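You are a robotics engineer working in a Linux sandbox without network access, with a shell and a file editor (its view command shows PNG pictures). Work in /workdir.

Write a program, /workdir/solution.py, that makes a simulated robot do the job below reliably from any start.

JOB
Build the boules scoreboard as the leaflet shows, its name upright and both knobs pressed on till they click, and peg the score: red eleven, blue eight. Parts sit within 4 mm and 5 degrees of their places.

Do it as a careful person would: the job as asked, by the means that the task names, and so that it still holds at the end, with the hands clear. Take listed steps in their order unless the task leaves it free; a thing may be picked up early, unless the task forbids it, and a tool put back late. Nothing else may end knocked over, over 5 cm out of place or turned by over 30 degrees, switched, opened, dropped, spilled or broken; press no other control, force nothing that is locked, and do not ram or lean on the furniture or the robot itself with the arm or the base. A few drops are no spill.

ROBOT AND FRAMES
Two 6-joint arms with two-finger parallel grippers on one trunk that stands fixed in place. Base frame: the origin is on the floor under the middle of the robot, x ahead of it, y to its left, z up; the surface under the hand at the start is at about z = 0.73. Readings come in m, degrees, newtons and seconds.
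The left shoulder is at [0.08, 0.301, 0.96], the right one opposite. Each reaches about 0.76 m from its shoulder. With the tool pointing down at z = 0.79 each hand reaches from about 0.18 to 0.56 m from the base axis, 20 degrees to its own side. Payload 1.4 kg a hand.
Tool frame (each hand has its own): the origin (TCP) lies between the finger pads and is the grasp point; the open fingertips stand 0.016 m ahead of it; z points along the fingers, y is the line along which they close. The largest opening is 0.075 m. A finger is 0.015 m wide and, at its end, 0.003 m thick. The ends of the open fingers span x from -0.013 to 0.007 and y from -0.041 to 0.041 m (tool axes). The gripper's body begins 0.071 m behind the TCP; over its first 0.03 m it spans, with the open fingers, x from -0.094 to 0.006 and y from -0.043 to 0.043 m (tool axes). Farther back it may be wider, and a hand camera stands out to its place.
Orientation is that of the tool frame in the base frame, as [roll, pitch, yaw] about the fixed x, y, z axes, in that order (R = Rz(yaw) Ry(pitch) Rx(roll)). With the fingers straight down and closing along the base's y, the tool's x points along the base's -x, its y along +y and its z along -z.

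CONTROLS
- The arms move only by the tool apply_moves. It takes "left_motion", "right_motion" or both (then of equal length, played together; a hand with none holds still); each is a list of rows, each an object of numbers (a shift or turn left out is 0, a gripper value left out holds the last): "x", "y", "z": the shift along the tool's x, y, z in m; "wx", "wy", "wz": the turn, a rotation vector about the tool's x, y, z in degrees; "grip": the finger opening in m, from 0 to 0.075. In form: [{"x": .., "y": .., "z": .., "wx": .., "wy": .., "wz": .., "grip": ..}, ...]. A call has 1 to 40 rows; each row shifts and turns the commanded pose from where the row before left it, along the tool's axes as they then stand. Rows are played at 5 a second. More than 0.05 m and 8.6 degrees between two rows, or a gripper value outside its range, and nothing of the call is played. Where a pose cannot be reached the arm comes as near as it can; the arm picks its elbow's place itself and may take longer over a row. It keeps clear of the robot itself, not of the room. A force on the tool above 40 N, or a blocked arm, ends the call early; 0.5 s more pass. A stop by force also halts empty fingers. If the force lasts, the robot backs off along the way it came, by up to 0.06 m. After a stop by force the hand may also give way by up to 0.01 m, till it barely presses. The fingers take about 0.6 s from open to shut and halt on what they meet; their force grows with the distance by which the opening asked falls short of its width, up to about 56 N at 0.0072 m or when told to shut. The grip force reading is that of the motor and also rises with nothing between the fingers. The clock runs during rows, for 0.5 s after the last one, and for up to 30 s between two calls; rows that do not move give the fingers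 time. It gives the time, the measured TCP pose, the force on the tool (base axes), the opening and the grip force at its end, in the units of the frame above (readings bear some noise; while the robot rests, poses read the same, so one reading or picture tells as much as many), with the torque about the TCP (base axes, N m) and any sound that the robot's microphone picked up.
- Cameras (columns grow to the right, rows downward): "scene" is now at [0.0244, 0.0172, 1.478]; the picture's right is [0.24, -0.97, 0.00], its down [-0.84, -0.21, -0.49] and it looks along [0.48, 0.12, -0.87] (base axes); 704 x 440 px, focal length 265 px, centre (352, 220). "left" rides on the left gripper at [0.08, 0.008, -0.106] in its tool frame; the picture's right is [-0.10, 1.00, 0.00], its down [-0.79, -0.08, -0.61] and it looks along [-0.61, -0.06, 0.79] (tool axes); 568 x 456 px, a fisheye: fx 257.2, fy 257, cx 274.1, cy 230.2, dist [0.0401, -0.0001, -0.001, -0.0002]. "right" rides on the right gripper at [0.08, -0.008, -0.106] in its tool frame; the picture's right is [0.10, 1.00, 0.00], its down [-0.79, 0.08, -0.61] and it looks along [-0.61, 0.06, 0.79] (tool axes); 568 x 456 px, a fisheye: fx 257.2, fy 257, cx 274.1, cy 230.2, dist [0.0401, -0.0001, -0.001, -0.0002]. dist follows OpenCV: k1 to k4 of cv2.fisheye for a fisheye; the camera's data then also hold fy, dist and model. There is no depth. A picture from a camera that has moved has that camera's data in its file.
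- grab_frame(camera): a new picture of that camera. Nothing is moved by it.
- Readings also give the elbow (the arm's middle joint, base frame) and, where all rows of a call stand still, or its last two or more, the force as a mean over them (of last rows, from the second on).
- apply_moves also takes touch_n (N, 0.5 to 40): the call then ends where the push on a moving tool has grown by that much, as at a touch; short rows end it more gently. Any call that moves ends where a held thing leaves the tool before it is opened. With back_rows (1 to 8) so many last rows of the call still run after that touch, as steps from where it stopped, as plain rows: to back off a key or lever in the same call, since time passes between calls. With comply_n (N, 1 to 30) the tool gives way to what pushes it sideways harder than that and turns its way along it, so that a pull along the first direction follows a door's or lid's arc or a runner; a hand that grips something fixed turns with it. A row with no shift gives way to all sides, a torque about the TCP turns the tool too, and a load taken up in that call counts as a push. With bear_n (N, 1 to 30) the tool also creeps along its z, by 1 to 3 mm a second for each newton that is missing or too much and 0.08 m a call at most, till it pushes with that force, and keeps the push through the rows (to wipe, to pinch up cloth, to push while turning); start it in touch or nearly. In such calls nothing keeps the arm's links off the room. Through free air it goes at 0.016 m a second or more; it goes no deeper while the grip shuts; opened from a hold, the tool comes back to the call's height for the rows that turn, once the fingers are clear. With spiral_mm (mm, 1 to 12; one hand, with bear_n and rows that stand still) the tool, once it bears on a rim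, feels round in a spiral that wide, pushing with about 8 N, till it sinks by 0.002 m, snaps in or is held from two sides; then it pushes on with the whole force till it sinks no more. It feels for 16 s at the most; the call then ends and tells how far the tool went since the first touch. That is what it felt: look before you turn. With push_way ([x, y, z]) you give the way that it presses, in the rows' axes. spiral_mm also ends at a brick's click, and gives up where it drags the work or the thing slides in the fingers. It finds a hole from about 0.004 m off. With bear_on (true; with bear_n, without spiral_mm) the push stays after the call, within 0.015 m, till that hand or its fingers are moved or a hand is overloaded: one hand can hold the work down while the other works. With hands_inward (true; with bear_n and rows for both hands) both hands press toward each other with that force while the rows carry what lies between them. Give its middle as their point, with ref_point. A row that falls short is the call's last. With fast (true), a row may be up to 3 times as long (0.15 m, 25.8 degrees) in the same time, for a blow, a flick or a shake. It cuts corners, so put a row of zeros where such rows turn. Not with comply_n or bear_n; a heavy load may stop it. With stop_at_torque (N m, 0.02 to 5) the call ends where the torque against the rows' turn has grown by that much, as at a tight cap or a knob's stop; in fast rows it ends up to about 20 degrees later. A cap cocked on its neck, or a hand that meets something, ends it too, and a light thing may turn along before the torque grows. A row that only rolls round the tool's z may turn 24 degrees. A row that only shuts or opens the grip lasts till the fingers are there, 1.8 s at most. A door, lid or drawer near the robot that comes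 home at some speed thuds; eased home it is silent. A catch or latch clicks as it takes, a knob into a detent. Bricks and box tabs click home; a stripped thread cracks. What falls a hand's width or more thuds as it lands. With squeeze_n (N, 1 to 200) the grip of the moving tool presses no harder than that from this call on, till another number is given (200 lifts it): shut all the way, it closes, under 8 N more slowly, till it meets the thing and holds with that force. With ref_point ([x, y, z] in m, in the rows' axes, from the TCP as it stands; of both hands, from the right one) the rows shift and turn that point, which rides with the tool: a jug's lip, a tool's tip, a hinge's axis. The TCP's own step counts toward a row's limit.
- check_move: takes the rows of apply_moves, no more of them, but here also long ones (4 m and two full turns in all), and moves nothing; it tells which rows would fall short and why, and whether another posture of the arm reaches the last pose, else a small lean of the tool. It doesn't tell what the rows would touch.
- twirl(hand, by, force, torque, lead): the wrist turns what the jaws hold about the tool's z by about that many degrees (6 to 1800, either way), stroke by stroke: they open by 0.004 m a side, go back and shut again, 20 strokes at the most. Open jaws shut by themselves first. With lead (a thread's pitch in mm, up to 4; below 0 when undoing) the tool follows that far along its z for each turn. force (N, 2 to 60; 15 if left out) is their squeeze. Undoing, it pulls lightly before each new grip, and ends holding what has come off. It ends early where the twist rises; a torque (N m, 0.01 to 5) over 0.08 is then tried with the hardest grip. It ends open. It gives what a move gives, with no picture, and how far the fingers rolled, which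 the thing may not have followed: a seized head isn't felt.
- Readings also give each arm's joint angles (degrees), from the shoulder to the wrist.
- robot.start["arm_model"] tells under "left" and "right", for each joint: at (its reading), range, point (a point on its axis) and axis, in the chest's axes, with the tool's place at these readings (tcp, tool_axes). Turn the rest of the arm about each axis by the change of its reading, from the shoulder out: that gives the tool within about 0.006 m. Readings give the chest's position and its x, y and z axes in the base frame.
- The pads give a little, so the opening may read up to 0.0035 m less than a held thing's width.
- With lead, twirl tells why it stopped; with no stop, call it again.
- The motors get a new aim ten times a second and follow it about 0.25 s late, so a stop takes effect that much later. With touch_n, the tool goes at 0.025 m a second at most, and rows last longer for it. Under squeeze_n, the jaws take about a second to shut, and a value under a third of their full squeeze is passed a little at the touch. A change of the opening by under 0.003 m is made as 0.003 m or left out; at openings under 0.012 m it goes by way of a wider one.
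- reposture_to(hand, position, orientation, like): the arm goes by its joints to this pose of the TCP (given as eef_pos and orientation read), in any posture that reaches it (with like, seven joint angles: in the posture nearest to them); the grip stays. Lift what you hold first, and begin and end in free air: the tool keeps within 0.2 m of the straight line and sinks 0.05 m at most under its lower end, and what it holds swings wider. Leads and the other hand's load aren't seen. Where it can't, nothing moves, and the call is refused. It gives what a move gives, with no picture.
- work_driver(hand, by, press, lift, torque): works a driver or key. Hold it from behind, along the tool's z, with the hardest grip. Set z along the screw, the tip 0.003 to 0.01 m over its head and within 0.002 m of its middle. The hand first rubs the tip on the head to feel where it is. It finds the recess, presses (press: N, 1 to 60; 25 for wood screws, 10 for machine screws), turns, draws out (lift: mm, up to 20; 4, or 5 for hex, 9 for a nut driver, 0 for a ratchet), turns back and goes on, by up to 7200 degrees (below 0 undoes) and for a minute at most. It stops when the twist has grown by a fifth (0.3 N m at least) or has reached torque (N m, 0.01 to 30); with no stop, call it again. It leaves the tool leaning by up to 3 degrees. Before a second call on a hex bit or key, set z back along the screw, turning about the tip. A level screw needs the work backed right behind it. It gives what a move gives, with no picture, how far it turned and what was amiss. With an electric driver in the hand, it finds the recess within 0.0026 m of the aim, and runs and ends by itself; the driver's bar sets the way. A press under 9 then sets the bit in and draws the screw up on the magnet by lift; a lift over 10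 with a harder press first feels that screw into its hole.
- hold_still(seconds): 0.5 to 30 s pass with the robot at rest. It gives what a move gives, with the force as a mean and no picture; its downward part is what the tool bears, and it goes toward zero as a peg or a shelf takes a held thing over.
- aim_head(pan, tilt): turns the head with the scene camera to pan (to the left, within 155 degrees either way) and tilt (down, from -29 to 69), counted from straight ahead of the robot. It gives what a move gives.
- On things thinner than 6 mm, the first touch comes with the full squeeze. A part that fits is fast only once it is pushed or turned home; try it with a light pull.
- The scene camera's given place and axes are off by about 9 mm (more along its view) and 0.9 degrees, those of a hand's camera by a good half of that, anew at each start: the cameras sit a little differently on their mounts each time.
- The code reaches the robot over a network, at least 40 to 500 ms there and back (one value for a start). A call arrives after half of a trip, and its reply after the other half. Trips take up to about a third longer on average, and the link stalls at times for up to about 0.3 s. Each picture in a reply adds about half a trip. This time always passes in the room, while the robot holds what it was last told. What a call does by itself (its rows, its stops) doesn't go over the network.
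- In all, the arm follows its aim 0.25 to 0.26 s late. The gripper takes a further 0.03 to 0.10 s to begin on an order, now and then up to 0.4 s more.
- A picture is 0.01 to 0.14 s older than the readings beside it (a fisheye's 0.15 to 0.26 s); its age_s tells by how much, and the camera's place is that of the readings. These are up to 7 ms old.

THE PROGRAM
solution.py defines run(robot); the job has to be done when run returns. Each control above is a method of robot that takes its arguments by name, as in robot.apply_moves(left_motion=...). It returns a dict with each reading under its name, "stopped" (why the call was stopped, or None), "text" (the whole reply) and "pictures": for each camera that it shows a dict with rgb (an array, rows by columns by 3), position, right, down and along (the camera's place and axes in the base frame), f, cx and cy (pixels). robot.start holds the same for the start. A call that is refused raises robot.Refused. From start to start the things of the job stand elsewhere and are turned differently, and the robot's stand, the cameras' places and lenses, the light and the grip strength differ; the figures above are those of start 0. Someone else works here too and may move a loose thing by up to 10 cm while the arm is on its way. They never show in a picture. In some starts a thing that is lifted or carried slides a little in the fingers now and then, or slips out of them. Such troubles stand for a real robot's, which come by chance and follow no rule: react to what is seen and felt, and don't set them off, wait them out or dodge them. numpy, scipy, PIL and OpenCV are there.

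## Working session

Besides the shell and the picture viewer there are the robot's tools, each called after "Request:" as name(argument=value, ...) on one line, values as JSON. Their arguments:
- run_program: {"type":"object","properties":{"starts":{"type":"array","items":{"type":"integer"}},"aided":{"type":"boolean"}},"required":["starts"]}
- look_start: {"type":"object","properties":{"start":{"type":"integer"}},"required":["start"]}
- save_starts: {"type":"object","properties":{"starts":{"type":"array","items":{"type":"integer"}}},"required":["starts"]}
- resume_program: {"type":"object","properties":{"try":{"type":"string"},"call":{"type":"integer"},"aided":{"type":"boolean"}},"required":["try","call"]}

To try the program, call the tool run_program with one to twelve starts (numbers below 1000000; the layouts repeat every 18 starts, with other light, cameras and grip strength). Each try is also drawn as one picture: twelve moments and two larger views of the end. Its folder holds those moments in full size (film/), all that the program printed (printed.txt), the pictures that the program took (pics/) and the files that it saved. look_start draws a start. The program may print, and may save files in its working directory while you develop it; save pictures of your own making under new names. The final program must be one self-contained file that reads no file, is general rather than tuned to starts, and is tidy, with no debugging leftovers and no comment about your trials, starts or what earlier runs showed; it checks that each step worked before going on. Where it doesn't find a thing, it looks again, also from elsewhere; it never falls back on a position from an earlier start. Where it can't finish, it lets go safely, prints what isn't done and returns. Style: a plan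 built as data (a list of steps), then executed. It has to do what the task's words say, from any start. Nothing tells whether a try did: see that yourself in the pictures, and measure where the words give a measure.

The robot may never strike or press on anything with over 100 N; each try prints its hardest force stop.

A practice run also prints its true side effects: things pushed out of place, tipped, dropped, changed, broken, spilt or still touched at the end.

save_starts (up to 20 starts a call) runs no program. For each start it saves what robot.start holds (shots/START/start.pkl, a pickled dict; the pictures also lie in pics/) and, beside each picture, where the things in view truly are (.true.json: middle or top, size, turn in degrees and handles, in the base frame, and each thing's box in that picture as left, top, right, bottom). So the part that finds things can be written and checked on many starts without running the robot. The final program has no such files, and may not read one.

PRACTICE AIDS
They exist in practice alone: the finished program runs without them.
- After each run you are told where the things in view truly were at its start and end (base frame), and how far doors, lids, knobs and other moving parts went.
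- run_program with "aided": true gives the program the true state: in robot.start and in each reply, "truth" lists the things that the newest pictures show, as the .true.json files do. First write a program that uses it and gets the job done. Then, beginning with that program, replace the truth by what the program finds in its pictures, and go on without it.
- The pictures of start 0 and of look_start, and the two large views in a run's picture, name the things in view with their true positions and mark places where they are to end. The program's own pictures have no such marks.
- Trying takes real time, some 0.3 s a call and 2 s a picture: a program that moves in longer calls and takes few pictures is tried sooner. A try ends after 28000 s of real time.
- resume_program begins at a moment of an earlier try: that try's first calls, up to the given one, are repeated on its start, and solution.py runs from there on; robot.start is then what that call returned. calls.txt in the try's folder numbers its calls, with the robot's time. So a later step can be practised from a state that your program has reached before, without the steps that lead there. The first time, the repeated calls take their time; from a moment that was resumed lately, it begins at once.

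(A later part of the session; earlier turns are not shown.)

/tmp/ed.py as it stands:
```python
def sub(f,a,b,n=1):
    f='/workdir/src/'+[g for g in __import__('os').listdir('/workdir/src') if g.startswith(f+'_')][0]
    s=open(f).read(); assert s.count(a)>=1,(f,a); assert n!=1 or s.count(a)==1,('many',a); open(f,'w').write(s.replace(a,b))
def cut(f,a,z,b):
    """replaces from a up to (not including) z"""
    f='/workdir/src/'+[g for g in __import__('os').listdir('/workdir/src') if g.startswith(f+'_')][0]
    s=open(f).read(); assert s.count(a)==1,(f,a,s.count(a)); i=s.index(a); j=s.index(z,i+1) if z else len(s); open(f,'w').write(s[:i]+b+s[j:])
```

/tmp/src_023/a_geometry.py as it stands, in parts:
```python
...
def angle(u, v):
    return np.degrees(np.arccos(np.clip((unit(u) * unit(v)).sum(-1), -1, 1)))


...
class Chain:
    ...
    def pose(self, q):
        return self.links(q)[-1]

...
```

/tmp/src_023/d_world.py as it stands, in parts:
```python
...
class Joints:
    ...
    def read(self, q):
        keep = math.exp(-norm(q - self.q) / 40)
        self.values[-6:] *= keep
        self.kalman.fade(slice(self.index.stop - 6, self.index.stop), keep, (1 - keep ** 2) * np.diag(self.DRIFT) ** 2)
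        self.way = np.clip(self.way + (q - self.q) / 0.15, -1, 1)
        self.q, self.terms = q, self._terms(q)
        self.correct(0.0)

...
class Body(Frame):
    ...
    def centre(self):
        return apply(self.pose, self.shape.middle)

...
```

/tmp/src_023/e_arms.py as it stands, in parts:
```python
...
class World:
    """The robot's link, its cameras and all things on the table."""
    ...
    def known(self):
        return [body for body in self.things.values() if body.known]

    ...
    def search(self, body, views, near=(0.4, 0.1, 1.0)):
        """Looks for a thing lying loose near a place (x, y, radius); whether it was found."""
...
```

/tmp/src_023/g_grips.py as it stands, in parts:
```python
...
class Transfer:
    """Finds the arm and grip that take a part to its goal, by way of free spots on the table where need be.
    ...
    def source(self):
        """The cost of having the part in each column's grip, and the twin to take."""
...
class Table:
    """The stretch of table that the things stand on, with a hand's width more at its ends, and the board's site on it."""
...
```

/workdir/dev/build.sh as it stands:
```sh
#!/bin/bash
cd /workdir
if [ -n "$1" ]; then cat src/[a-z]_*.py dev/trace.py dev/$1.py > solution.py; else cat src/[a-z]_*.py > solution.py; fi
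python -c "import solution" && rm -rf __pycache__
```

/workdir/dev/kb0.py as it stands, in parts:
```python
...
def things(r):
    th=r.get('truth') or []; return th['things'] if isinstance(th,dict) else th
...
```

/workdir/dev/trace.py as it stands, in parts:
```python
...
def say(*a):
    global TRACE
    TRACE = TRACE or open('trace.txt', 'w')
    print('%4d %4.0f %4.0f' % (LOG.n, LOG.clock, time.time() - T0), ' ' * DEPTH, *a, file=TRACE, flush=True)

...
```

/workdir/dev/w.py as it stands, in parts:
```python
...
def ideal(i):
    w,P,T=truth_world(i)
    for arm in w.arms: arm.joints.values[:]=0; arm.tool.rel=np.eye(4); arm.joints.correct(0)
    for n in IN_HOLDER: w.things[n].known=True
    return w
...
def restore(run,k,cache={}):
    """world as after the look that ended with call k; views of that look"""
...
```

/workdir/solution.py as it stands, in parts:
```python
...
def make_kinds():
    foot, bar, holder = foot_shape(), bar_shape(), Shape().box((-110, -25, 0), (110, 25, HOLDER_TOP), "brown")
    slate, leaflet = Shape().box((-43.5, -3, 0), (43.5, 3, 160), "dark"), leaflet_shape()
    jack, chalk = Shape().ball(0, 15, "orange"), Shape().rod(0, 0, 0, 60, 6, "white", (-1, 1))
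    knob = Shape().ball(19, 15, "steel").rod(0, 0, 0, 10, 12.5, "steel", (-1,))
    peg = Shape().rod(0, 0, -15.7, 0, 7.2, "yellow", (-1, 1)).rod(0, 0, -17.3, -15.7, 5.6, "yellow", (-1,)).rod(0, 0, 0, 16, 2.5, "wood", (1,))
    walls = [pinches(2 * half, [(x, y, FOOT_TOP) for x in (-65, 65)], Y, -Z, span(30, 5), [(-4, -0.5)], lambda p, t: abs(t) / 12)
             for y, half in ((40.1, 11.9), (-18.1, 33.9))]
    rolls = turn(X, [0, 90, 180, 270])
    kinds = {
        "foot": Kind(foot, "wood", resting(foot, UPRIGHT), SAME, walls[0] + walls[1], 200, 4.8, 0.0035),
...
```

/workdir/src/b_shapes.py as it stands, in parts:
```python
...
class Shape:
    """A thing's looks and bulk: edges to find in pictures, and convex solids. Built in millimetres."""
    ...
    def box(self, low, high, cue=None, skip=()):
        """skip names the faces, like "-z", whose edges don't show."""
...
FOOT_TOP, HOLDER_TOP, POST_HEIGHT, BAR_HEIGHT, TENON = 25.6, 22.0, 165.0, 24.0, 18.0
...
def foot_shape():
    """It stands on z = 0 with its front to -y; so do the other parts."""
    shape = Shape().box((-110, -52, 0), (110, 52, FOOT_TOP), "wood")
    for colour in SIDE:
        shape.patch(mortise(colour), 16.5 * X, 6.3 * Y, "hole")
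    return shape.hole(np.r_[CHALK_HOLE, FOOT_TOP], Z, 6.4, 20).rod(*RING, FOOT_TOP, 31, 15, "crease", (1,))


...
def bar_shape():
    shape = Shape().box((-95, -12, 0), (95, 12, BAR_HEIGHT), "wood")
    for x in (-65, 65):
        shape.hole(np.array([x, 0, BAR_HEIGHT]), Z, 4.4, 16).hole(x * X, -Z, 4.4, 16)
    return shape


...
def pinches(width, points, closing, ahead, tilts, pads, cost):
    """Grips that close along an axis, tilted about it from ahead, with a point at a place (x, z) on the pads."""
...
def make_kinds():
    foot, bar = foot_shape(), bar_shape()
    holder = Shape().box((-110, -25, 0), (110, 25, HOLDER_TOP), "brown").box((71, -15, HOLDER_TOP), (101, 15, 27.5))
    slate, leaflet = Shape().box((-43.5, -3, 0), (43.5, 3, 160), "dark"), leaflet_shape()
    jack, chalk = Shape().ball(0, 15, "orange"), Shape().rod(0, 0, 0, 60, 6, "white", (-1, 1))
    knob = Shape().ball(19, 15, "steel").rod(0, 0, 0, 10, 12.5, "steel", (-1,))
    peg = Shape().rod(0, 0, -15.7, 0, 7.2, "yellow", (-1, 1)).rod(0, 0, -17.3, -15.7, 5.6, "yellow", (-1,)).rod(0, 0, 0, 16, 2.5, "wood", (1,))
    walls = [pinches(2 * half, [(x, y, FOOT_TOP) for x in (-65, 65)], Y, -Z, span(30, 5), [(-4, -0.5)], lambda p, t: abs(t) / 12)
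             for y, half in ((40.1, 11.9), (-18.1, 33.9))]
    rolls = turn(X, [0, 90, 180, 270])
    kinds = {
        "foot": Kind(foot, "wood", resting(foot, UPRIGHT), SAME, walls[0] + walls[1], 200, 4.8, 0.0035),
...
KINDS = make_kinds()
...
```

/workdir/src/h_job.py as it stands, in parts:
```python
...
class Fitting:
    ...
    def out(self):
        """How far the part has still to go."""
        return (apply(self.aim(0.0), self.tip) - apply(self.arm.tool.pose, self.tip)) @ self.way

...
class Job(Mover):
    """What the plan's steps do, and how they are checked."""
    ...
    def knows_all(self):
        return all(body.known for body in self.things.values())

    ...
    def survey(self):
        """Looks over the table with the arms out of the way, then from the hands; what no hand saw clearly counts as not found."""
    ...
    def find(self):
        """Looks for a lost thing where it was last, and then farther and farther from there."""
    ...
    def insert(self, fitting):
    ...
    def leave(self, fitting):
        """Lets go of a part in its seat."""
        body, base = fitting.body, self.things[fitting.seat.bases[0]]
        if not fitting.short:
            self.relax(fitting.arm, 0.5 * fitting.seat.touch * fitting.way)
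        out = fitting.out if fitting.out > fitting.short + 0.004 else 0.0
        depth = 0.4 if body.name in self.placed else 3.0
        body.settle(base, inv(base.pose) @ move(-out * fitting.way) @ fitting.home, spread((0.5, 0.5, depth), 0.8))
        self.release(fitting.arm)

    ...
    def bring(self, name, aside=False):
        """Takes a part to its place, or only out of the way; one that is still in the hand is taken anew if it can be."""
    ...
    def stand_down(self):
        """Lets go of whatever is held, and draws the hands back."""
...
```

View /workdir/pics/a.png

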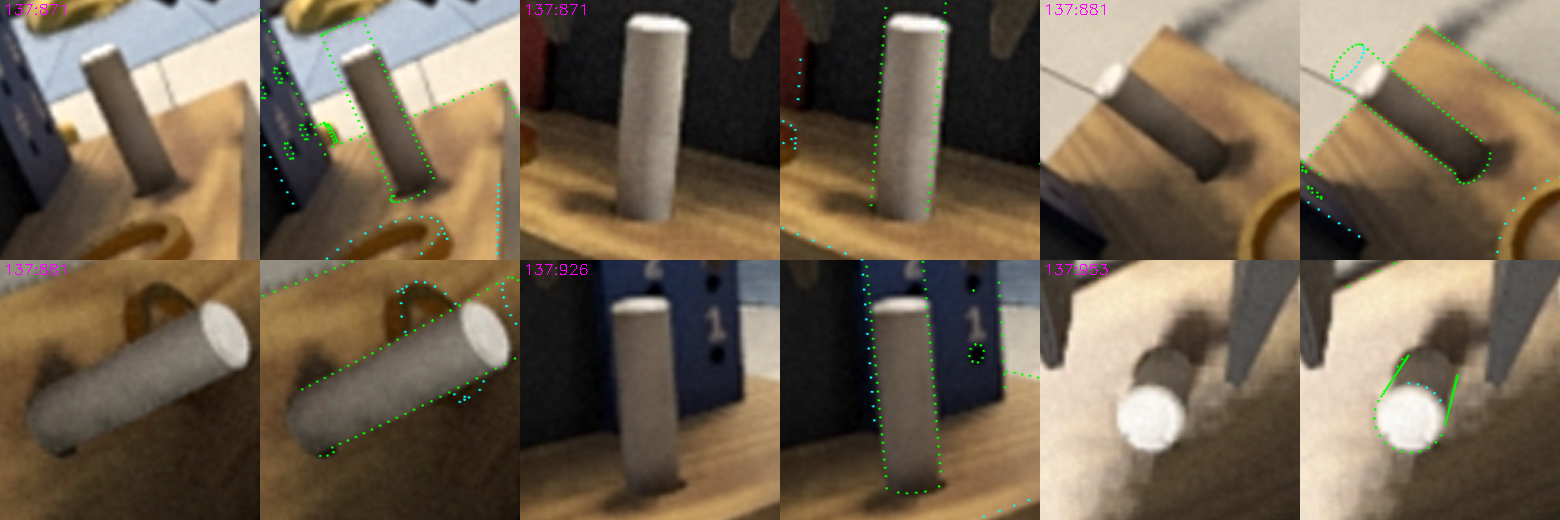

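```bash
cd /workdir/dev; cat tt.py; cat > /tmp/g3.py <<'E'
import glob,re,subprocess,os
for f in sorted(glob.glob('/workdir/runs/01[789]_*/trace.txt')+glob.glob('/workdir/runs/02[13]_*/trace.txt')):
    run=f.split('/')[-2]; L=open(f).read().split('\n')
    for i,l in enumerate(L):
        m=re.search(r'! insert Trouble\("the (.*) isn',l)
        if m:
            off=re.findall(m.group(1)+r' off (\[.*?\])',' '.join(L[i-6:i]))
            print(run,l.split()[0],m.group(1),off[-1] if off else None)
E
python /tmp/g3.py | awk '{print $3,$4}' | sed 's/\[.*//' | sort | uniq -c;  python /tmp/g3.py | grep -v peg
```

```text
"""tt.py run from to name... : truth of things in the foot's frame at each picture (only when changed)"""
from w import *
run=sys.argv[1]; run=run if '_' in run else os.path.basename(sorted(glob.glob('/workdir/runs/*_start%s'%run))[-1])
st,C,N=calls(run); last={}; F=None
for k in range(1,min(int(sys.argv[3])+1,len(C))):
    if C[k][0]!='grab_frame': continue
    th=C[k][2].get('truth') or []; th=th['things'] if isinstance(th,dict) else th
    for t in th:
        if t['name']=='scoreboard foot': F=shift(*t['centre'][:2],.73)@turn(Z,t['yaw']); fy=t['yaw']
    if k<int(sys.argv[2]): continue
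    out=[]
    for t in th:
        if any(n in t['name'] for n in sys.argv[4:]):
            s=(tuple(t['centre']),t['yaw'])
            if s not in last.setdefault(t['name'],[])[-(2 if t['name'] in('ball knob','score peg') else 1):]:
                last[t['name']].append(s); p=np.array(t['centre']) if t['name']=='scoreboard foot' else apply(inv(F),t['centre'])
                out.append('%s %s y%.0f'%(t['name'].replace('score ',''),' '.join('%.0f'%v for v in p*1e3),t['yaw'] if t['name']=='scoreboard foot' else wrap(t['yaw']-fy)))
    if out: print(k,' | '.join(out))
      4 chalk 
      1 first knob
     11 first peg
      1 jack 
     12 second peg
      5 slate 
017_start36 345 first knob [-0.01  0.01  4.2 ]
017_start36 598 chalk [ 0.7  -0.68  3.43]
018_start58 267 slate [ 2.62  1.2  23.02]
018_start58 294 slate [ 3.05 -1.35 39.48]
018_start58 321 slate [ 2.36  1.66 22.13]
018_start60 180 slate [ 3.24 -1.04 23.33]
018_start65 308 slate [ 2.16 -1.06 20.7 ]
021_start96 797 chalk [0.08 0.7  9.6 ]
023_start137 881 chalk [ 1.03 -0.74  6.78]
023_start137 938 chalk [-0.    0.09 10.26]
023_start140 808 jack [ 0.  0. -0.]
```

```bash
cd /workdir/dev; python /tmp/g3.py | grep "peg\|chalk" | while read run k a b rest; do n=peg; [ $a = chalk ] && n=chalk; echo "$run $k $a $b $rest => $(python tt.py $run 1 $k $n | grep -o "$n[a-z ]* [-0-9 ]*" | tail -2 | paste -sd'|')"; done | cut -c1-150
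```

```text
017_start36 598 chalk [ 0.7  -0.68  3.43] => chalk stick 22 -28 65 |chalk stick 26 -27 37 
017_start36 845 second peg [ 0.8  -5.54 -0.17] => peg 56 10 125 |peg -55 11 146 
017_start40 761 first peg [ 0.39 -7.08 -1.62] => peg -54 6 145 |peg 108 139 7 
017_start48 514 second peg [ 0.52 -2.75  0.31] => peg 56 12 125 |peg -55 12 147 
018_start46 553 second peg [ 0.63 -3.47 -0.98] => peg -55 12 147 |peg 55 10 125 
018_start52 494 first peg [-0.54 -5.45  0.66] => peg -56 11 146 |peg 187 -78 7 
018_start56 693 second peg [ 0.19 -6.22 -0.4 ] => peg 55 7 125 |peg -56 10 146 
019_start72 591 second peg [ 0.51 -4.69  0.31] => peg 56 10 125 |peg -54 11 146 
019_start74 541 second peg [ 1.82 -4.63 -0.8 ] => peg -56 12 146 |peg 56 8 125 
019_start81 485 first peg [-0.2  -6.1  -1.28] => peg 245 71 7 |peg -55 7 146 
021_start82 795 first peg [-0.38 -3.13 -0.88] => peg 192 -127 7 |peg -56 9 146 
021_start84 785 first peg [-0. -0. -0.] => peg 166 12 7 |peg -59 -17 33 
021_start87 1055 first peg [ 0.18 -3.49 -1.49] => peg -54 9 146 |peg 231 152 7 
021_start87 1109 first peg [-0.85 -4.25 -1.03] => peg -55 9 146 |peg 231 152 7 
021_start96 797 chalk [0.08 0.7  9.6 ] => chalk stick 26 -24 68 |chalk stick 25 -26 37 
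021_start98 986 first peg [-0.46 -3.79 -0.8 ] => peg 351 20 7 |peg -55 9 146 
021_start99 818 second peg [0. 0. 0.] => peg 61 -16 33 |peg -56 11 147 
023_start127 795 first peg [-1.   -4.97 -0.35] => peg -55 8 146 |peg 392 108 7 
023_start127 985 second peg [ 0.11 -3.18 -1.06] => peg -55 11 146 |peg 54 9 125 
023_start128 796 first peg [-0.09 -3.54 -1.43] => peg 259 175 7 |peg -55 10 146 
023_start128 961 second peg [ 0.68 -5.27 -1.12] => peg 55 7 125 |peg -56 11 147 
023_start131 852 second peg [-0.6  -6.86 -0.23] => peg 56 7 125 |peg -54 12 147 
023_start137 881 chalk [ 1.03 -0.74  6.78] => chalk stick 26 -27 52 |chalk stick 26 -27 37 
023_start137 938 chalk [-0. 0.09 10.26] => chalk stick 24 -25 37 |chalk stick 24 -26 37 
023_start140 1032 second peg [ 0.92 -5.57 -1.51] => peg -55 11 146 |peg 56 7 125 
023_start140 1078 second peg [ 0.53 -3.49 -0.98] => peg -55 11 146 |peg 56 9 125 
023_start143 832 first peg [ 0.64 -4.32 -0.33] => peg -54 9 146 |peg 173 65 7 
```

```bash
cd /workdir; python - <<'E'
exec(open('/tmp/ed.py').read())
sub('h','''        depth = 0.4 if body.name in self.placed else 3.0
''','''        # A knob that has clicked is home, and chalk drops home by itself.
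        depth = 0.4 if body.name in self.placed or body.name == "chalk" and not out else 3.0
''')
E
cat dev/x1.py; cat dev/trace.py | tail -40
cat > dev/x5.py <<'E'

def experiment(robot):
    job = Job(World(robot)); w = job.world; jack = w.things['jack']
    job.survey()
    while not job.knows_all(): job.find()
    job.table = Table(w); job.table.site = w.things['foot'].pose
    good = KINDS['jack'].grips; ring = KINDS['holder'].shape.blocks.pop()
    KINDS['jack'].grips = pinches(30, [(0, 0, 0)], X, -Z, [0], [(0, 3)], lambda p, t: 0)
    for k in range(4):
        try:
            while not job.knows_all(): job.find()
            job.bring('jack', aside=True); say('DONE')
            if k: break
        except Trouble as e: say('TROUBLE', e); print(e)
        if not k: KINDS['jack'].grips = good; KINDS['holder'].shape.blocks.append(ring)
    job.stand_down()
E
dev/build.sh x5
```

```text
def experiment(robot):
    real_run(robot)
    say('fingers %.1f -> %.1f force %.0f' % (gap * 1e3, arm.gap * 1e3, r[arm.hand + '_gripper_force']))

def after_search(w, r, n, body, *a, **k):
    say('search', body.name, r, body.centre[:2] * 1e3 if r else '')

def world_state(w):
    M = w.kalman.members
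    return dict(P=w.kalman.P.copy(), whites={n: w.whites.get(c) for n, c in w.cameras.items()}, loads=[(a.load and a.load.name, a.burden, a.grip) for a in w.arms], gaps=[a.gap for a in w.arms],
                members=[(m.values, m.way, m.q) if isinstance(m, Joints) else (M.index(m.parent) if m.parent else None, m.rel, getattr(m, 'known', None)) for m in M])
EVENTS, LOOKING = [], False
def log_states():
    settle, look = Frame.settle, Job.look
    def settle2(self, parent, rel, covariance):
        if isinstance(self, Body) and not LOOKING and self.name != 'jaws':
            M = self.kalman.members; EVENTS.append((LOG.n, self.name, M.index(parent) if parent else None, rel, covariance))
        settle(self, parent, rel, covariance)
    def look2(job, *cams, **k):
        global LOOKING
        LOG.note('state', cams, dict(world_state(job.world), events=list(EVENTS), site=job.table and job.table.site, placed=set(job.placed), tumbled=[b.name for b in job.things.values() if b.tumbled])); EVENTS.clear(); LOOKING = True
        try: return look(job, *cams, **k)
        finally: LOOKING = False
    Frame.settle, Job.look = settle2, look2
def install():
    log_states()
    for n in ('survey', 'take', 'put', 'insert', 'enter', 'bring', 'release', 'observe', 'clear_site', 'find', 'withdraw', 'press', 'set_down', 'verify', 'inspect', 'lose', 'stand_down', 'place'):
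        if hasattr(Job, n): traced(Job, n)
    traced(Job, 'look', after_look); traced(Job, 'settle', after_settle); traced(Job, 'glide', after_glide); traced(Job, 'fingers', after_fingers)
    traced(Job, 'stir', after_stir); traced(Job, 'relax', after_relax); traced(Job, 'play', after_play)
    traced(World, 'search', after_search); traced(World, 'spot', lambda w, r, n, body, *a: say('spot', body.name, r))
    for s in PLAN: s.action = getattr(Job, s.action.__name__)
    traced(Table, 'choose_site', lambda t, r, n: say('site', t.site[:2, 3], heading(t.site[:3, 0])))

real_run = run
def run(robot):
    global LOG
    LOG = Logged(robot); install()
    try:
        experiment(LOG)
    except Exception:
        say(traceback.format_exc()); print(traceback.format_exc()[-300:])
```

Request:
run_program(starts=[140,129], aided=true)

```text
start 140: the program ran to its end; ended at 266 s after 131 calls; force stops 0; side effects: none; picture: runs/024_start140/film.png
truly, at the start (base frame, m): scoreboard foot middle [0.609, 0.259, 0.745], turned -72.0 degrees; red score post middle [0.491, 0.568, 0.739], turned -74.0 degrees; score peg middle [0.405, 0.008, 0.737], turned -118.0 degrees; blue score post middle [0.481, 0.448, 0.739], turned -86.0 degrees; score peg middle [0.386, -0.075, 0.737], turned -70.0 degrees; slate middle [0.497, 0.005, 0.816], turned -87.0 degrees; chalk stick middle [0.501, -0.082, 0.766], turned -87.0 degrees; jack ball middle [0.504, -0.135, 0.767], turned -87.0 degrees; name bar middle [0.414, 0.167, 0.742], turned -94.0 degrees; ball knob middle [0.36, 0.22, 0.747], turned 156.0 degrees; ball knob middle [0.489, 0.261, 0.747], turned -169.0 degrees; slate holder middle [0.5, -0.05, 0.743], turned -87.0 degrees
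truly, at the end (base frame, m): scoreboard foot middle [0.609, 0.259, 0.745], turned -72.0 degrees; red score post middle [0.491, 0.568, 0.739], turned -74.0 degrees; score peg middle [0.405, 0.008, 0.737], turned -118.0 degrees; blue score post middle [0.481, 0.448, 0.739], turned -86.0 degrees; score peg middle [0.386, -0.075, 0.737], turned -70.0 degrees; slate middle [0.496, 0.004, 0.816], turned -88.0 degrees; chalk stick middle [0.5, -0.083, 0.766], turned -88.0 degrees; jack ball middle [0.473, 0.146, 0.745], turned -19.0 degrees; name bar middle [0.414, 0.167, 0.742], turned -94.0 degrees; ball knob middle [0.36, 0.22, 0.747], turned 156.0 degrees; ball knob middle [0.489, 0.261, 0.747], turned -169.0 degrees

start 129: the program ran to its end; ended at 63 s after 35 calls; force stops 0; side effects: none; picture: runs/024_start129/film.png
truly, at the start (base frame, m): scoreboard foot middle [0.574, 0.059, 0.745], turned 41.0 degrees; red score post middle [0.461, 0.385, 0.739], turned -86.0 degrees; score peg middle [0.516, -0.09, 0.737], turned -116.0 degrees; blue score post middle [0.523, 0.3, 0.739], turned -92.0 degrees; score peg middle [0.372, -0.087, 0.737], turned -54.0 degrees; slate middle [0.644, -0.141, 0.816], turned -60.0 degrees; chalk stick middle [0.687, -0.217, 0.766], turned -60.0 degrees; jack ball middle [0.713, -0.264, 0.767], turned -60.0 degrees; name bar middle [0.386, 0.153, 0.742], turned -113.0 degrees; ball knob middle [0.521, -0.309, 0.747], turned 171.0 degrees; ball knob middle [0.509, -0.202, 0.747], turned 39.0 degrees
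truly, at the end (base frame, m): scoreboard foot middle [0.574, 0.059, 0.745], turned 41.0 degrees; red score post middle [0.461, 0.385, 0.739], turned -86.0 degrees; score peg middle [0.516, -0.09, 0.737], turned -116.0 degrees; blue score post middle [0.523, 0.3, 0.739], turned -92.0 degrees; score peg middle [0.372, -0.087, 0.737], turned -54.0 degrees; slate middle [0.644, -0.141, 0.816], turned -60.0 degrees; chalk stick middle [0.687, -0.217, 0.766], turned -60.0 degrees; jack ball middle [0.713, -0.264, 0.767], turned -60.0 degrees; name bar middle [0.386, 0.153, 0.742], turned -113.0 degrees; ball knob middle [0.521, -0.309, 0.747], turned 171.0 degrees; ball knob middle [0.509, -0.202, 0.747], turned 39.0 degrees
no grip moves the jack
no grip moves the jack
no grip moves the jack
no grip moves the jack
```

```bash
cd /workdir; sed -n '24,80p' runs/024_start140/trace.txt | cut -c1-150 | grep -v settle
```

```text
  52  105   88    glide miss [ 1.4  0.  -1.8] deg 0.1 
  54  106   90    glide miss [ 0.2 -0.4 -1.7] deg 0.1 
  56  108   91    glide miss [ 0.  -0.5 -1. ] deg 0.1 
  57  110   93    fingers 0.0 -> 29.4 force 22
  59  113   98    glide miss [-2.8 -0.6 -1.8] deg 0.5 
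  61  115  101    look right foot 82 bpos 78 hold 75 nbar 67 slat 92 leaf 77 jack 76 chal 84 fkno 97 fpeg 71 speg 74 
  61  115  103   put right 
  65  127  116    look right foot 76 rpos 36 bpos 68 hold 75 nbar 69 leaf 84 jack 44 fkno 82 
  73  147  138    glide miss [ 0.5 -0.2  0.1] deg 0.4 
  75  149  140    relax 
  75  149  140    release right
  76  151  142     fingers 44.9 -> 44.8 force 1
  78  154  144     glide miss [-1.9 -2.4 -4.2] deg 0.2 
  80  155  148     search red post False 
  80  155  148    look right foot 82 rpos 20 bpos 76 hold 55 nbar 68 slat 92 leaf 78 jack 56 fkno 84
  80  155  148  DONE
  80  155  148  bring jack aside=True
  80  155  149   take jack left grip [ 0.  0. 10.] z[ 0.  0. -1.]
  85  173  161    fingers 46.0 -> 45.9 force 0
  91  188  174    look left hold 52 slat 85 leaf 68 jack 55 chal 61
  95  196  181    look left hold 44 leaf 80 jack 45 chal 58
 103  216  197    glide miss [-1.2  0.4  1.6] deg 0.4 
 105  218  199    glide miss [-0.3 -0.2 -1.4] deg 0.3 
 107  220  200    glide miss [2.5 2.1 2.9] deg 0.2 
 109  221  202    glide miss [ 0.1 -0.4 -0.3] deg 0.3 
 110  224  204    fingers 0.0 -> 28.9 force 22
 112  226  207    glide miss [ 1.5  0.4 -0.3] deg 0.4 
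 114  228  210    look left hold 38 leaf 80 jack 54 
 114  228  212   put left 
 118  239  226    look left foot 73 hold 74 nbar 82 slat 91 leaf 89 jack 93 chal 73 fkno 81 fpeg 77 speg 76 jack off [  89.95 -143.1     1.79] rot [-0
 122  247  235    glide miss [0.9 0.4 0.3] deg 0.1 
 124  249  237    relax 
 124  249  237    release left
 125  250  238     fingers 44.9 -> 45.1 force 0
 127  254  241     glide miss [ 0.1  0.5 -1.7] deg 0.2 
 129  255  244    look left foot 76 hold 70 nbar 80 slat 94 leaf 95 jack 81 chal 66 fkno 84 fpeg 79 speg 70
 129  255  244  DONE
 129  255  244  stand_down
```

```bash
cd /workdir/dev; cat > /tmp/g4.py <<'E'
import sys; sys.path.insert(0,'/workdir/dev')
from w import *
H=KINDS['holder'].shape; ring=H.blocks.pop()
for i in range(18):
    w=ideal(i); j=w.things['jack']; out=[]
    things=[b for b in w.known() if b.name in('holder','leaflet')]
    for z,r in((8,0),(8,1),(10,0),(10,1)):
        KINDS['jack'].grips=pinches(30,[(0,0,0)],X,-Z,[0],[(0,z)],lambda p,t:0)
        if r: H.blocks.append(ring)
        c,t=Transfer(w.arms,j,things).source()
        if r: H.blocks.pop()
        k=np.argmin(c); out.append('%.1f/%2.0f'%(c[k],angle(KINDS['jack'].twins[t[k]][:3,2],Z)))
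    print(i,(j.centre[:2]).round(2),*out)
w,V=restore('024_start129',31) if 0 else (None,None)
E
python /tmp/g4.py; tail -22 ../runs/024_start129/trace.txt | cut -c1-200
```

```text
0 [ 0.65 -0.11] 1.3/45 inf/60 1.0/45 2.1/45
1 [ 0.53 -0.13] 1.0/15 1.8/15 0.7/15 1.6/15
2 [ 0.49 -0.2 ] 0.8/ 0 1.7/ 0 0.4/ 0 1.3/ 0
3 [ 0.71 -0.26] 1.3/45 inf/60 1.1/45 3.2/45
4 [ 0.5  -0.22] 0.8/ 0 1.6/ 0 0.5/ 0 1.3/ 0
5 [0.66 0.2 ] 1.3/45 inf/60 1.1/45 2.5/45
6 [ 0.47 -0.28] 0.8/ 0 1.7/ 0 0.4/ 0 1.4/ 0
7 [ 0.62 -0.23] 1.2/30 4.2/15 0.9/30 1.8/30
8 [ 0.49 -0.17] 0.8/ 0 1.7/ 0 0.4/ 0 1.3/ 0
9 [ 0.48 -0.34] 0.8/ 0 1.7/ 0 0.4/ 0 1.4/ 0
10 [ 0.6  -0.24] 1.2/30 3.0/45 0.9/30 1.9/30
11 [ 0.53 -0.18] 1.0/15 1.9/ 0 0.7/15 1.6/ 0
12 [ 0.54 -0.22] 1.0/ 0 1.9/15 0.7/15 1.6/15
13 [ 0.55 -0.23] 1.1/15 1.9/15 0.7/15 1.6/15
14 [ 0.5  -0.14] 0.9/ 0 1.9/ 0 0.7/ 0 1.5/ 0
15 [ 0.47 -0.29] 0.8/ 0 1.7/ 0 0.4/ 0 1.3/ 0
16 [ 0.52 -0.26] 0.8/ 0 1.7/ 0 0.6/ 0 1.4/ 0
17 [ 0.46 -0.31] 0.8/ 0 1.6/ 0 0.4/ 0 1.3/ 0
  10   13   13   search first knob True [ 524.12 -312.23]
  10   13   13   search second knob True [ 510.78 -204.65]
  10   13   14   search first peg True [510.91 -88.83]
  10   13   15   search second peg True [367.67 -93.3 ]
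  17   28   27   look left,right foot 78 rpos 82/51 bpos 74/57 hold 91 nbar 78 slat 83 leaf 92/79 jack 69 fkno 80 skno 82 fpeg 63 speg 71
  17   28   27   lose first peg tumbled=False
  17   28   27   search first peg True [510.48 -87.78]
  24   39   35   look left,right foot 84/81 rpos 73/56 bpos 80/51 hold 90/93 nbar 82/67 slat 77 leaf 82/67 jack 72 fkno 84/78 skno 86/79 fpeg 68/70 speg 74/83
  31   46   43   look left,right foot 85/80 rpos 76/53 bpos 84/51 hold 82/90 nbar 74/58 slat 62/82 leaf 81/72 jack 72 chal 49 fkno 73 skno 68 fpeg 75 speg 61/67
  31   46   43  bring jack aside=True
  31   46   44   ! bring NoGrip('no grip moves the jack')
  31   46   44  TROUBLE no grip moves the jack
  31   46   44  bring jack aside=True
  31   46   45   ! bring NoGrip('no grip moves the jack')
  31   46   45  TROUBLE no grip moves the jack
  31   46   45  bring jack aside=True
  31   46   46   ! bring NoGrip('no grip moves the jack')
  31   46   46  TROUBLE no grip moves the jack
  31   46   46  bring jack aside=True
  31   46   47   ! bring NoGrip('no grip moves the jack')
  31   46   47  TROUBLE no grip moves the jack
  31   46   47  stand_down
```

```bash
cd /workdir/dev; cat > /tmp/g4.py <<'E'
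import sys; sys.path.insert(0,'/workdir/dev')
from w import *
import re
H=KINDS['holder'].shape; ring=H.blocks.pop()
def ev(run,k):
    w,V=restore(run,k); j=w.things['jack']; out=[]
    things=[b for b in w.known() if b.name in('holder','leaflet')]
    for z,r in((8,0),(10,0),(10,1),(11,1)):
        KINDS['jack'].grips=pinches(30,[(0,0,0)],X,-Z,[0],[(0,z)],lambda p,t:0)
        if r: H.blocks.append(ring)
        c,t=Transfer(w.arms,j,things).source()
        if r: H.blocks.pop()
        k=np.argmin(c); out.append('%.1f/%2.0f'%(c[k],angle((j.pose@KINDS['jack'].twins[t[k]])[:3,2],Z)))
    print(run,(j.centre[:2]).round(2),(j.rel[:3,3]*1e3).round(1),*out)
ev('024_start129',31)
for f in sorted(glob.glob('/workdir/runs/02[13]_*/trace.txt')):
    run=f.split('/')[-2]; L=open(f).read().split('\n')
    if int(run.split('start')[1])%18 not in (0,3,5,7,10): continue
    for i,l in enumerate(L):
        if 'take jack' in l:
            ev(run,[int(x.split()[0]) for x in L[:i] if ' look ' in x][-1]); break
E
python /tmp/g4.py
```

```text
024_start129 [ 0.71 -0.26] [ 712.9 -263.   766.6] inf/60 inf/60 inf/60 inf/60
021_start82 [ 0.61 -0.22] [ 608.7 -220.6  765.3] inf/60 inf/60 inf/60 inf/60
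023_start126 [ 0.65 -0.11] [ 649.1 -111.5  765.9] inf/60 inf/60 inf/60 inf/60
023_start129 [ 0.72 -0.26] [ 716.2 -264.2  766.6] inf/60 inf/60 inf/60 inf/60
023_start131 [0.66 0.21] [658.2 205.  765.3] inf/60 inf/60 inf/60 inf/60
023_start133 [ 0.61 -0.23] [ 607.  -228.4  767.3] inf/60 inf/60 inf/60 inf/60
```

```bash
cd /workdir/dev; sed -n 70,140p w.py
```

```text
    return ch,out
def pic(c):
    cam=c[1]['camera']; p=dict(c[2]['pictures'][cam]); p['rgb']=cv2.imdecode(p['rgb'],1); return p
def restore(run,k,cache={}):
    """world as after the look that ended with call k; views of that look"""
    if run not in cache: cache[run]=calls(run)
    st,C,N=cache[run]
    k=min(j for j in N if j>=k and N[j][0]=='look'); _,cams,S=N[k]
    class W0(World):
        def track(s,v): pass
    w=W0(Stub(st)); del W0.track
    last=[c[2] for c in C[1:k+1] if 'left_eef_pos' in c[2]][-1]
    for a in w.arms:
        a.read(last); a.joints.true=S['q'][a.hand]; a.tool.parent=None; a.tool.rel=S['tools'][a.hand]
    for n,c in w.cameras.items(): c.parent=None; c.rel=S['cameras'][n]
    for n,b in w.things.items(): b.parent=None; b.rel,b.known=S['things'][n][:2]
    return w,[View(w,w.cameras[c[1]['camera']],pic(c)) for c in C[k-len(cams)+1:k+1]]
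def zoom(v,point,half=60,sc=4,lines=True,bodies=None):
    c=v.pixels(np.array([point]))[0]; H,W=v.picture.rgb.shape[:2]
    x=int(np.clip(c[0],half,W-half)); y=int(np.clip(c[1],half,H-half))
    return overlay(v,bodies if lines else [],sc,(x-half,y-half,x+half,y+half))
class Replay:
    class Refused(Exception): pass
    def __init__(s,st,C): s.start,s.C,s.n=st,C,0
    def __getattr__(s,name):
        def call(**k):
            s.n+=1; c=s.C[s.n]; assert c[0]==name,(s.n,c[0],name)
            return dict(c[2],pictures={c[1]['camera']:pic(c)}) if name=='grab_frame' else c[2]
        return call
def revive(run,k,cache={}):
    """a Job as it was before the look that holds call k (or the next one); job.cams names that look's cameras"""
    if run not in cache: cache[run]=calls(run)
    st,C,N=cache[run]; SS=STATES[run]
    k=min(j for j in SS if j+1+len(SS[j][1])>=k); _,cams,S=SS[k]
    track=World.track; World.track=lambda s,v:None
    job=Job(World(Replay(st,C))); World.track=track; w=job.world; w.robot.n=k; job.cams=cams; M=w.kalman.members
    n=len(S['P']); 
    for m,d in zip(M,S['members']):
        if isinstance(m,Joints): m.values,m.way,m.q=d; m.terms=m._terms(m.q); m.correct(0.0)
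        else:
            m.parent=None if d[0] is None else M[d[0]]; m.rel=d[1]
            if d[2] is not None: m.known=d[2]
    w.kalman.P=S['P'].copy(); w.whites={w.cameras[n]:v for n,v in S['whites'].items() if v is not None}
    for a,(l,b,g),gap in zip(w.arms,S['loads'],S['gaps']): a.load,a.burden,a.grip,a.gap=(w.things[l] if l else None),b,g,gap
    job.placed=set(S.get('placed',()))
    for nm in S.get('tumbled',()): w.things[nm].tumbled=True
    if S['site'] is not None: job.table=Table(w); job.table.site=S['site']
    return job
def onward(job,run):
    """moves a revived job on to its next look; False at the end"""
    w=job.world; r=w.robot; SS=STATES[run]; later=[j for j in SS if j>=r.n]
    if not later: return False
    k=min(later); _,job.cams,S=SS[k]; M=w.kalman.members; ev=list(S['events'])
    while True:
        while ev and ev[0][0]<=r.n:
            _,name,par,rel,cov=ev.pop(0); w.things[name].settle(None if par is None else M[par],rel,cov)
        if r.n>=k: break
        r.n+=1; rep=r.C[r.n][2]
        if 'left_eef_pos' in rep:
            for a in w.arms: a.read(rep)
    for m,d in zip(M,S['members']):
        if isinstance(m,Body): m.known=d[2]
    for a,(l,b,g) in zip(w.arms,S['loads']): a.load,a.burden,a.grip=(w.things[l] if l else None),b,g
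    return True
def verbose():
    f=World._follow
    def g(s,v,b):
        n=len(b.fits); P=b.pose; c=v.camera.pose; f(s,v,b)
        if len(b.fits)>n:
            t=b.fits[-1]; print('  %-11s q %.2f len %3.0f surprise %4.1f shift'%(b.name,t.quality,t.length,t.surprise),(P[:3,:3]@t.shift[:3]*1e3).round(1),np.degrees(P[:3,:3]@t.shift[3:]).round(1),'cam moved',((v.camera.pose-c)[:3,3]*1e3).round(1))
    World._follow=g
```

```bash
cd /workdir/dev; sed -i "s/w,V=restore(run,k); j=/w=revive(run,k).world; j=/" /tmp/g4.py; python /tmp/g4.py
```

```text
024_start129 [ 0.71 -0.26] [86.1 -0.3 36.6] 1.6/45 1.2/45 inf/60 2.4/60
021_start82 [ 0.61 -0.22] [86.2  0.1 36.7] 1.2/30 0.9/30 1.8/30 1.7/30
023_start126 [ 0.65 -0.11] [86.2  0.2 36.9] 1.2/45 1.0/45 inf/60 1.8/45
023_start129 [ 0.72 -0.26] [86.2  0.3 37.6] 1.2/45 0.9/45 1.8/45 1.7/45
023_start131 [0.66 0.21] [85.5 -0.1 36.7] 1.5/45 1.3/45 inf/60 2.7/30
023_start133 [ 0.61 -0.23] [83.6 -1.8 37.8] 1.0/30 0.7/30 1.6/30 1.5/30
```

```bash
cd /workdir; python - <<'E'
exec(open('/tmp/ed.py').read())
sub('b','''    foot, bar = foot_shape(), bar_shape()
    holder = Shape().box((-110, -25, 0), (110, 25, HOLDER_TOP), "brown").box((71, -15, HOLDER_TOP), (101, 15, 27.5))
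''','''    foot, bar, holder = foot_shape(), bar_shape(), Shape().box((-110, -25, 0), (110, 25, HOLDER_TOP), "brown")
''')
E
cat > dev/x5.py <<'E'

def experiment(robot):
    job = Job(World(robot)); w = job.world; jack = w.things['jack']
    job.survey()
    while not job.knows_all(): job.find()
    job.table = Table(w); job.table.site = w.things['foot'].pose
    merit = World.merit
    for k in range(3):
        World.merit = merit if k else lambda s, b: -5 if b.name == 'holder' and any(a.load for a in s.arms) else merit(s, b)
        try:
            while not job.knows_all(): job.find()
            job.bring('jack', aside=True); say('DONE'); break
        except Trouble as e: say('TROUBLE', e); print(e)
    job.stand_down()
E
dev/build.sh x5
```

```text
(no output)
```

Request:
run_program(starts=[129], aided=true)

```text
start 129: the program ran to its end; ended at 114 s after 72 calls; force stops 0; side effects: none; picture: runs/025_start129/film.png
truly, at the start (base frame, m): scoreboard foot middle [0.574, 0.059, 0.745], turned 41.0 degrees; red score post middle [0.461, 0.385, 0.739], turned -86.0 degrees; score peg middle [0.516, -0.09, 0.737], turned -116.0 degrees; blue score post middle [0.523, 0.3, 0.739], turned -92.0 degrees; score peg middle [0.372, -0.087, 0.737], turned -54.0 degrees; slate middle [0.644, -0.141, 0.816], turned -60.0 degrees; chalk stick middle [0.687, -0.217, 0.766], turned -60.0 degrees; jack ball middle [0.713, -0.264, 0.767], turned -60.0 degrees; name bar middle [0.386, 0.153, 0.742], turned -113.0 degrees; ball knob middle [0.521, -0.309, 0.747], turned 171.0 degrees; ball knob middle [0.509, -0.202, 0.747], turned 39.0 degrees
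truly, at the end (base frame, m): scoreboard foot middle [0.574, 0.059, 0.745], turned 41.0 degrees; red score post middle [0.461, 0.385, 0.739], turned -86.0 degrees; score peg middle [0.516, -0.09, 0.737], turned -116.0 degrees; blue score post middle [0.523, 0.3, 0.739], turned -92.0 degrees; score peg middle [0.372, -0.087, 0.737], turned -54.0 degrees; slate middle [0.644, -0.141, 0.816], turned -60.0 degrees; chalk stick middle [0.687, -0.217, 0.766], turned -60.0 degrees; jack ball middle [0.432, -0.112, 0.745], turned -50.0 degrees; name bar middle [0.386, 0.153, 0.742], turned -113.0 degrees; ball knob middle [0.521, -0.309, 0.747], turned 171.0 degrees; ball knob middle [0.509, -0.202, 0.747], turned 39.0 degrees
```

```bash
cd /workdir; sed -n '20,90p' runs/025_start129/trace.txt | cut -c1-150 | grep -v "settle\|glide"
```

```text
  42   68   64    look right foot 56 hold 93 slat 89 leaf 67 jack 72 chal 59
  51   81   72    fingers 0.0 -> 29.0 force 23
  55   84   75    look right hold 90 slat 92 leaf 76 jack 77 chal 64 
  55   84   77   put right 
  59   94   88    look right foot 74 rpos 50 bpos 58 hold 87 nbar 60 slat 92 leaf 77 jack 73 chal 70 fkno 83 skno 87 speg 72 jack off [-193.35  -11.49
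  65  101   94    relax 
  65  101   94    release right
  66  102   95     fingers 45.0 -> 44.9 force 0
  70  106   99    look right foot 68 rpos 46 bpos 58 hold 84 nbar 63 slat 88 leaf 87 jack 75 chal 64 fkno 89 skno 85 fpeg 72 speg 76
  70  106   99  DONE
  70  106   99  stand_down
```

```bash
cd /workdir; sed -i "s/and any(a.load for a in s.arms) else/and any(a.load and a.tool.pose[2, 3] > 0.787 for a in s.arms) else/" dev/x5.py; dev/build.sh x5
```

```text
(no output)
```

Request:
run_program(starts=[129], aided=true)

```text
start 129: the program ran to its end; ended at 193 s after 111 calls; force stops 0; side effects: none; picture: runs/026_start129/film.png
truly, at the start (base frame, m): scoreboard foot middle [0.574, 0.059, 0.745], turned 41.0 degrees; red score post middle [0.461, 0.385, 0.739], turned -86.0 degrees; score peg middle [0.516, -0.09, 0.737], turned -116.0 degrees; blue score post middle [0.523, 0.3, 0.739], turned -92.0 degrees; score peg middle [0.372, -0.087, 0.737], turned -54.0 degrees; slate middle [0.644, -0.141, 0.816], turned -60.0 degrees; chalk stick middle [0.687, -0.217, 0.766], turned -60.0 degrees; jack ball middle [0.713, -0.264, 0.767], turned -60.0 degrees; name bar middle [0.386, 0.153, 0.742], turned -113.0 degrees; ball knob middle [0.521, -0.309, 0.747], turned 171.0 degrees; ball knob middle [0.509, -0.202, 0.747], turned 39.0 degrees
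truly, at the end (base frame, m): scoreboard foot middle [0.574, 0.059, 0.745], turned 41.0 degrees; red score post middle [0.461, 0.385, 0.739], turned -86.0 degrees; score peg middle [0.516, -0.09, 0.737], turned -116.0 degrees; blue score post middle [0.523, 0.3, 0.739], turned -92.0 degrees; score peg middle [0.372, -0.087, 0.737], turned -54.0 degrees; slate middle [0.644, -0.142, 0.816], turned -60.0 degrees; chalk stick middle [0.687, -0.218, 0.766], turned -60.0 degrees; jack ball middle [0.46, -0.273, 0.745], turned -77.0 degrees; name bar middle [0.386, 0.153, 0.742], turned -113.0 degrees; ball knob middle [0.521, -0.309, 0.747], turned 171.0 degrees; ball knob middle [0.509, -0.202, 0.747], turned 39.0 degrees
the holder came up with the jack
```

```bash
cd /workdir; sed -n '20,90p' runs/026_start129/trace.txt | cut -c1-150 | grep -v "settle\|glide"
```

```text
  42   68   57    look right foot 65 hold 87 slat 91 leaf 64 jack 65 chal 60
  53   85   67    fingers 0.0 -> 29.0 force 24
  57   88   71    look right hold 91 slat 93 leaf 75 jack 81 chal 62 
  59   90   72    release right
  60   91   73     fingers 45.0 -> 44.9 force 0
  62   93   74    lose holder tumbled=False
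  62   93   74    ! take Trouble('the holder came up with the jack')
  62   93   74   ! bring Trouble('the holder came up with the jack')
  62   93   74  TROUBLE the holder came up with the jack
  62   93   74  find
  62   93   74   observe left  
  66  110   84   observe right  
  72  117   92   look left,right,scene foot 64/44/76 rpos 61 bpos 64 nbar 83 leaf 38/39/80 fkno 78/72 skno 80 fpeg 88/73 speg 72/71
  72  117   96   search holder True [ 675.06 -191.3 ]
  72  117   96  bring jack aside=True
  72  117   97   take jack right grip [ 0.  0. 10.] z[ 0.  0. -1.]
  77  140  110    fingers 46.0 -> 44.9 force 0
  81  146  114    look right foot 63 hold 94 slat 89 leaf 68 jack 75 chal 69
  85  152  119    look right foot 58 hold 89 slat 92 leaf 46 jack 57 chal 66
  90  160  123    fingers 0.0 -> 29.0 force 21
  94  163  127    look right hold 91 slat 93 leaf 69 jack 83 chal 65 
  94  163  129   put right 
  98  175  138    look right foot 55 bpos 59 hold 83 slat 84 leaf 78 jack 84 chal 48 fkno 85 skno 96 fpeg 72 
 104  182  143    relax 
 104  182  143    release right
 105  183  144     fingers 45.0 -> 44.9 force 0
 109  186  147    look right foot 64 bpos 63 hold 85 leaf 77 jack 87 chal 62 fkno 78 skno 93 fpeg 80 speg 76
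 109  186  147  DONE
 109  186  147  stand_down
```

```bash
cd /workdir; dev/build.sh x1; rm -rf /tmp/src_027; cp -r src /tmp/src_027; df -h /workdir | tail -1
```

```text
/dev/vda        252G   14G   68G  18% /
```

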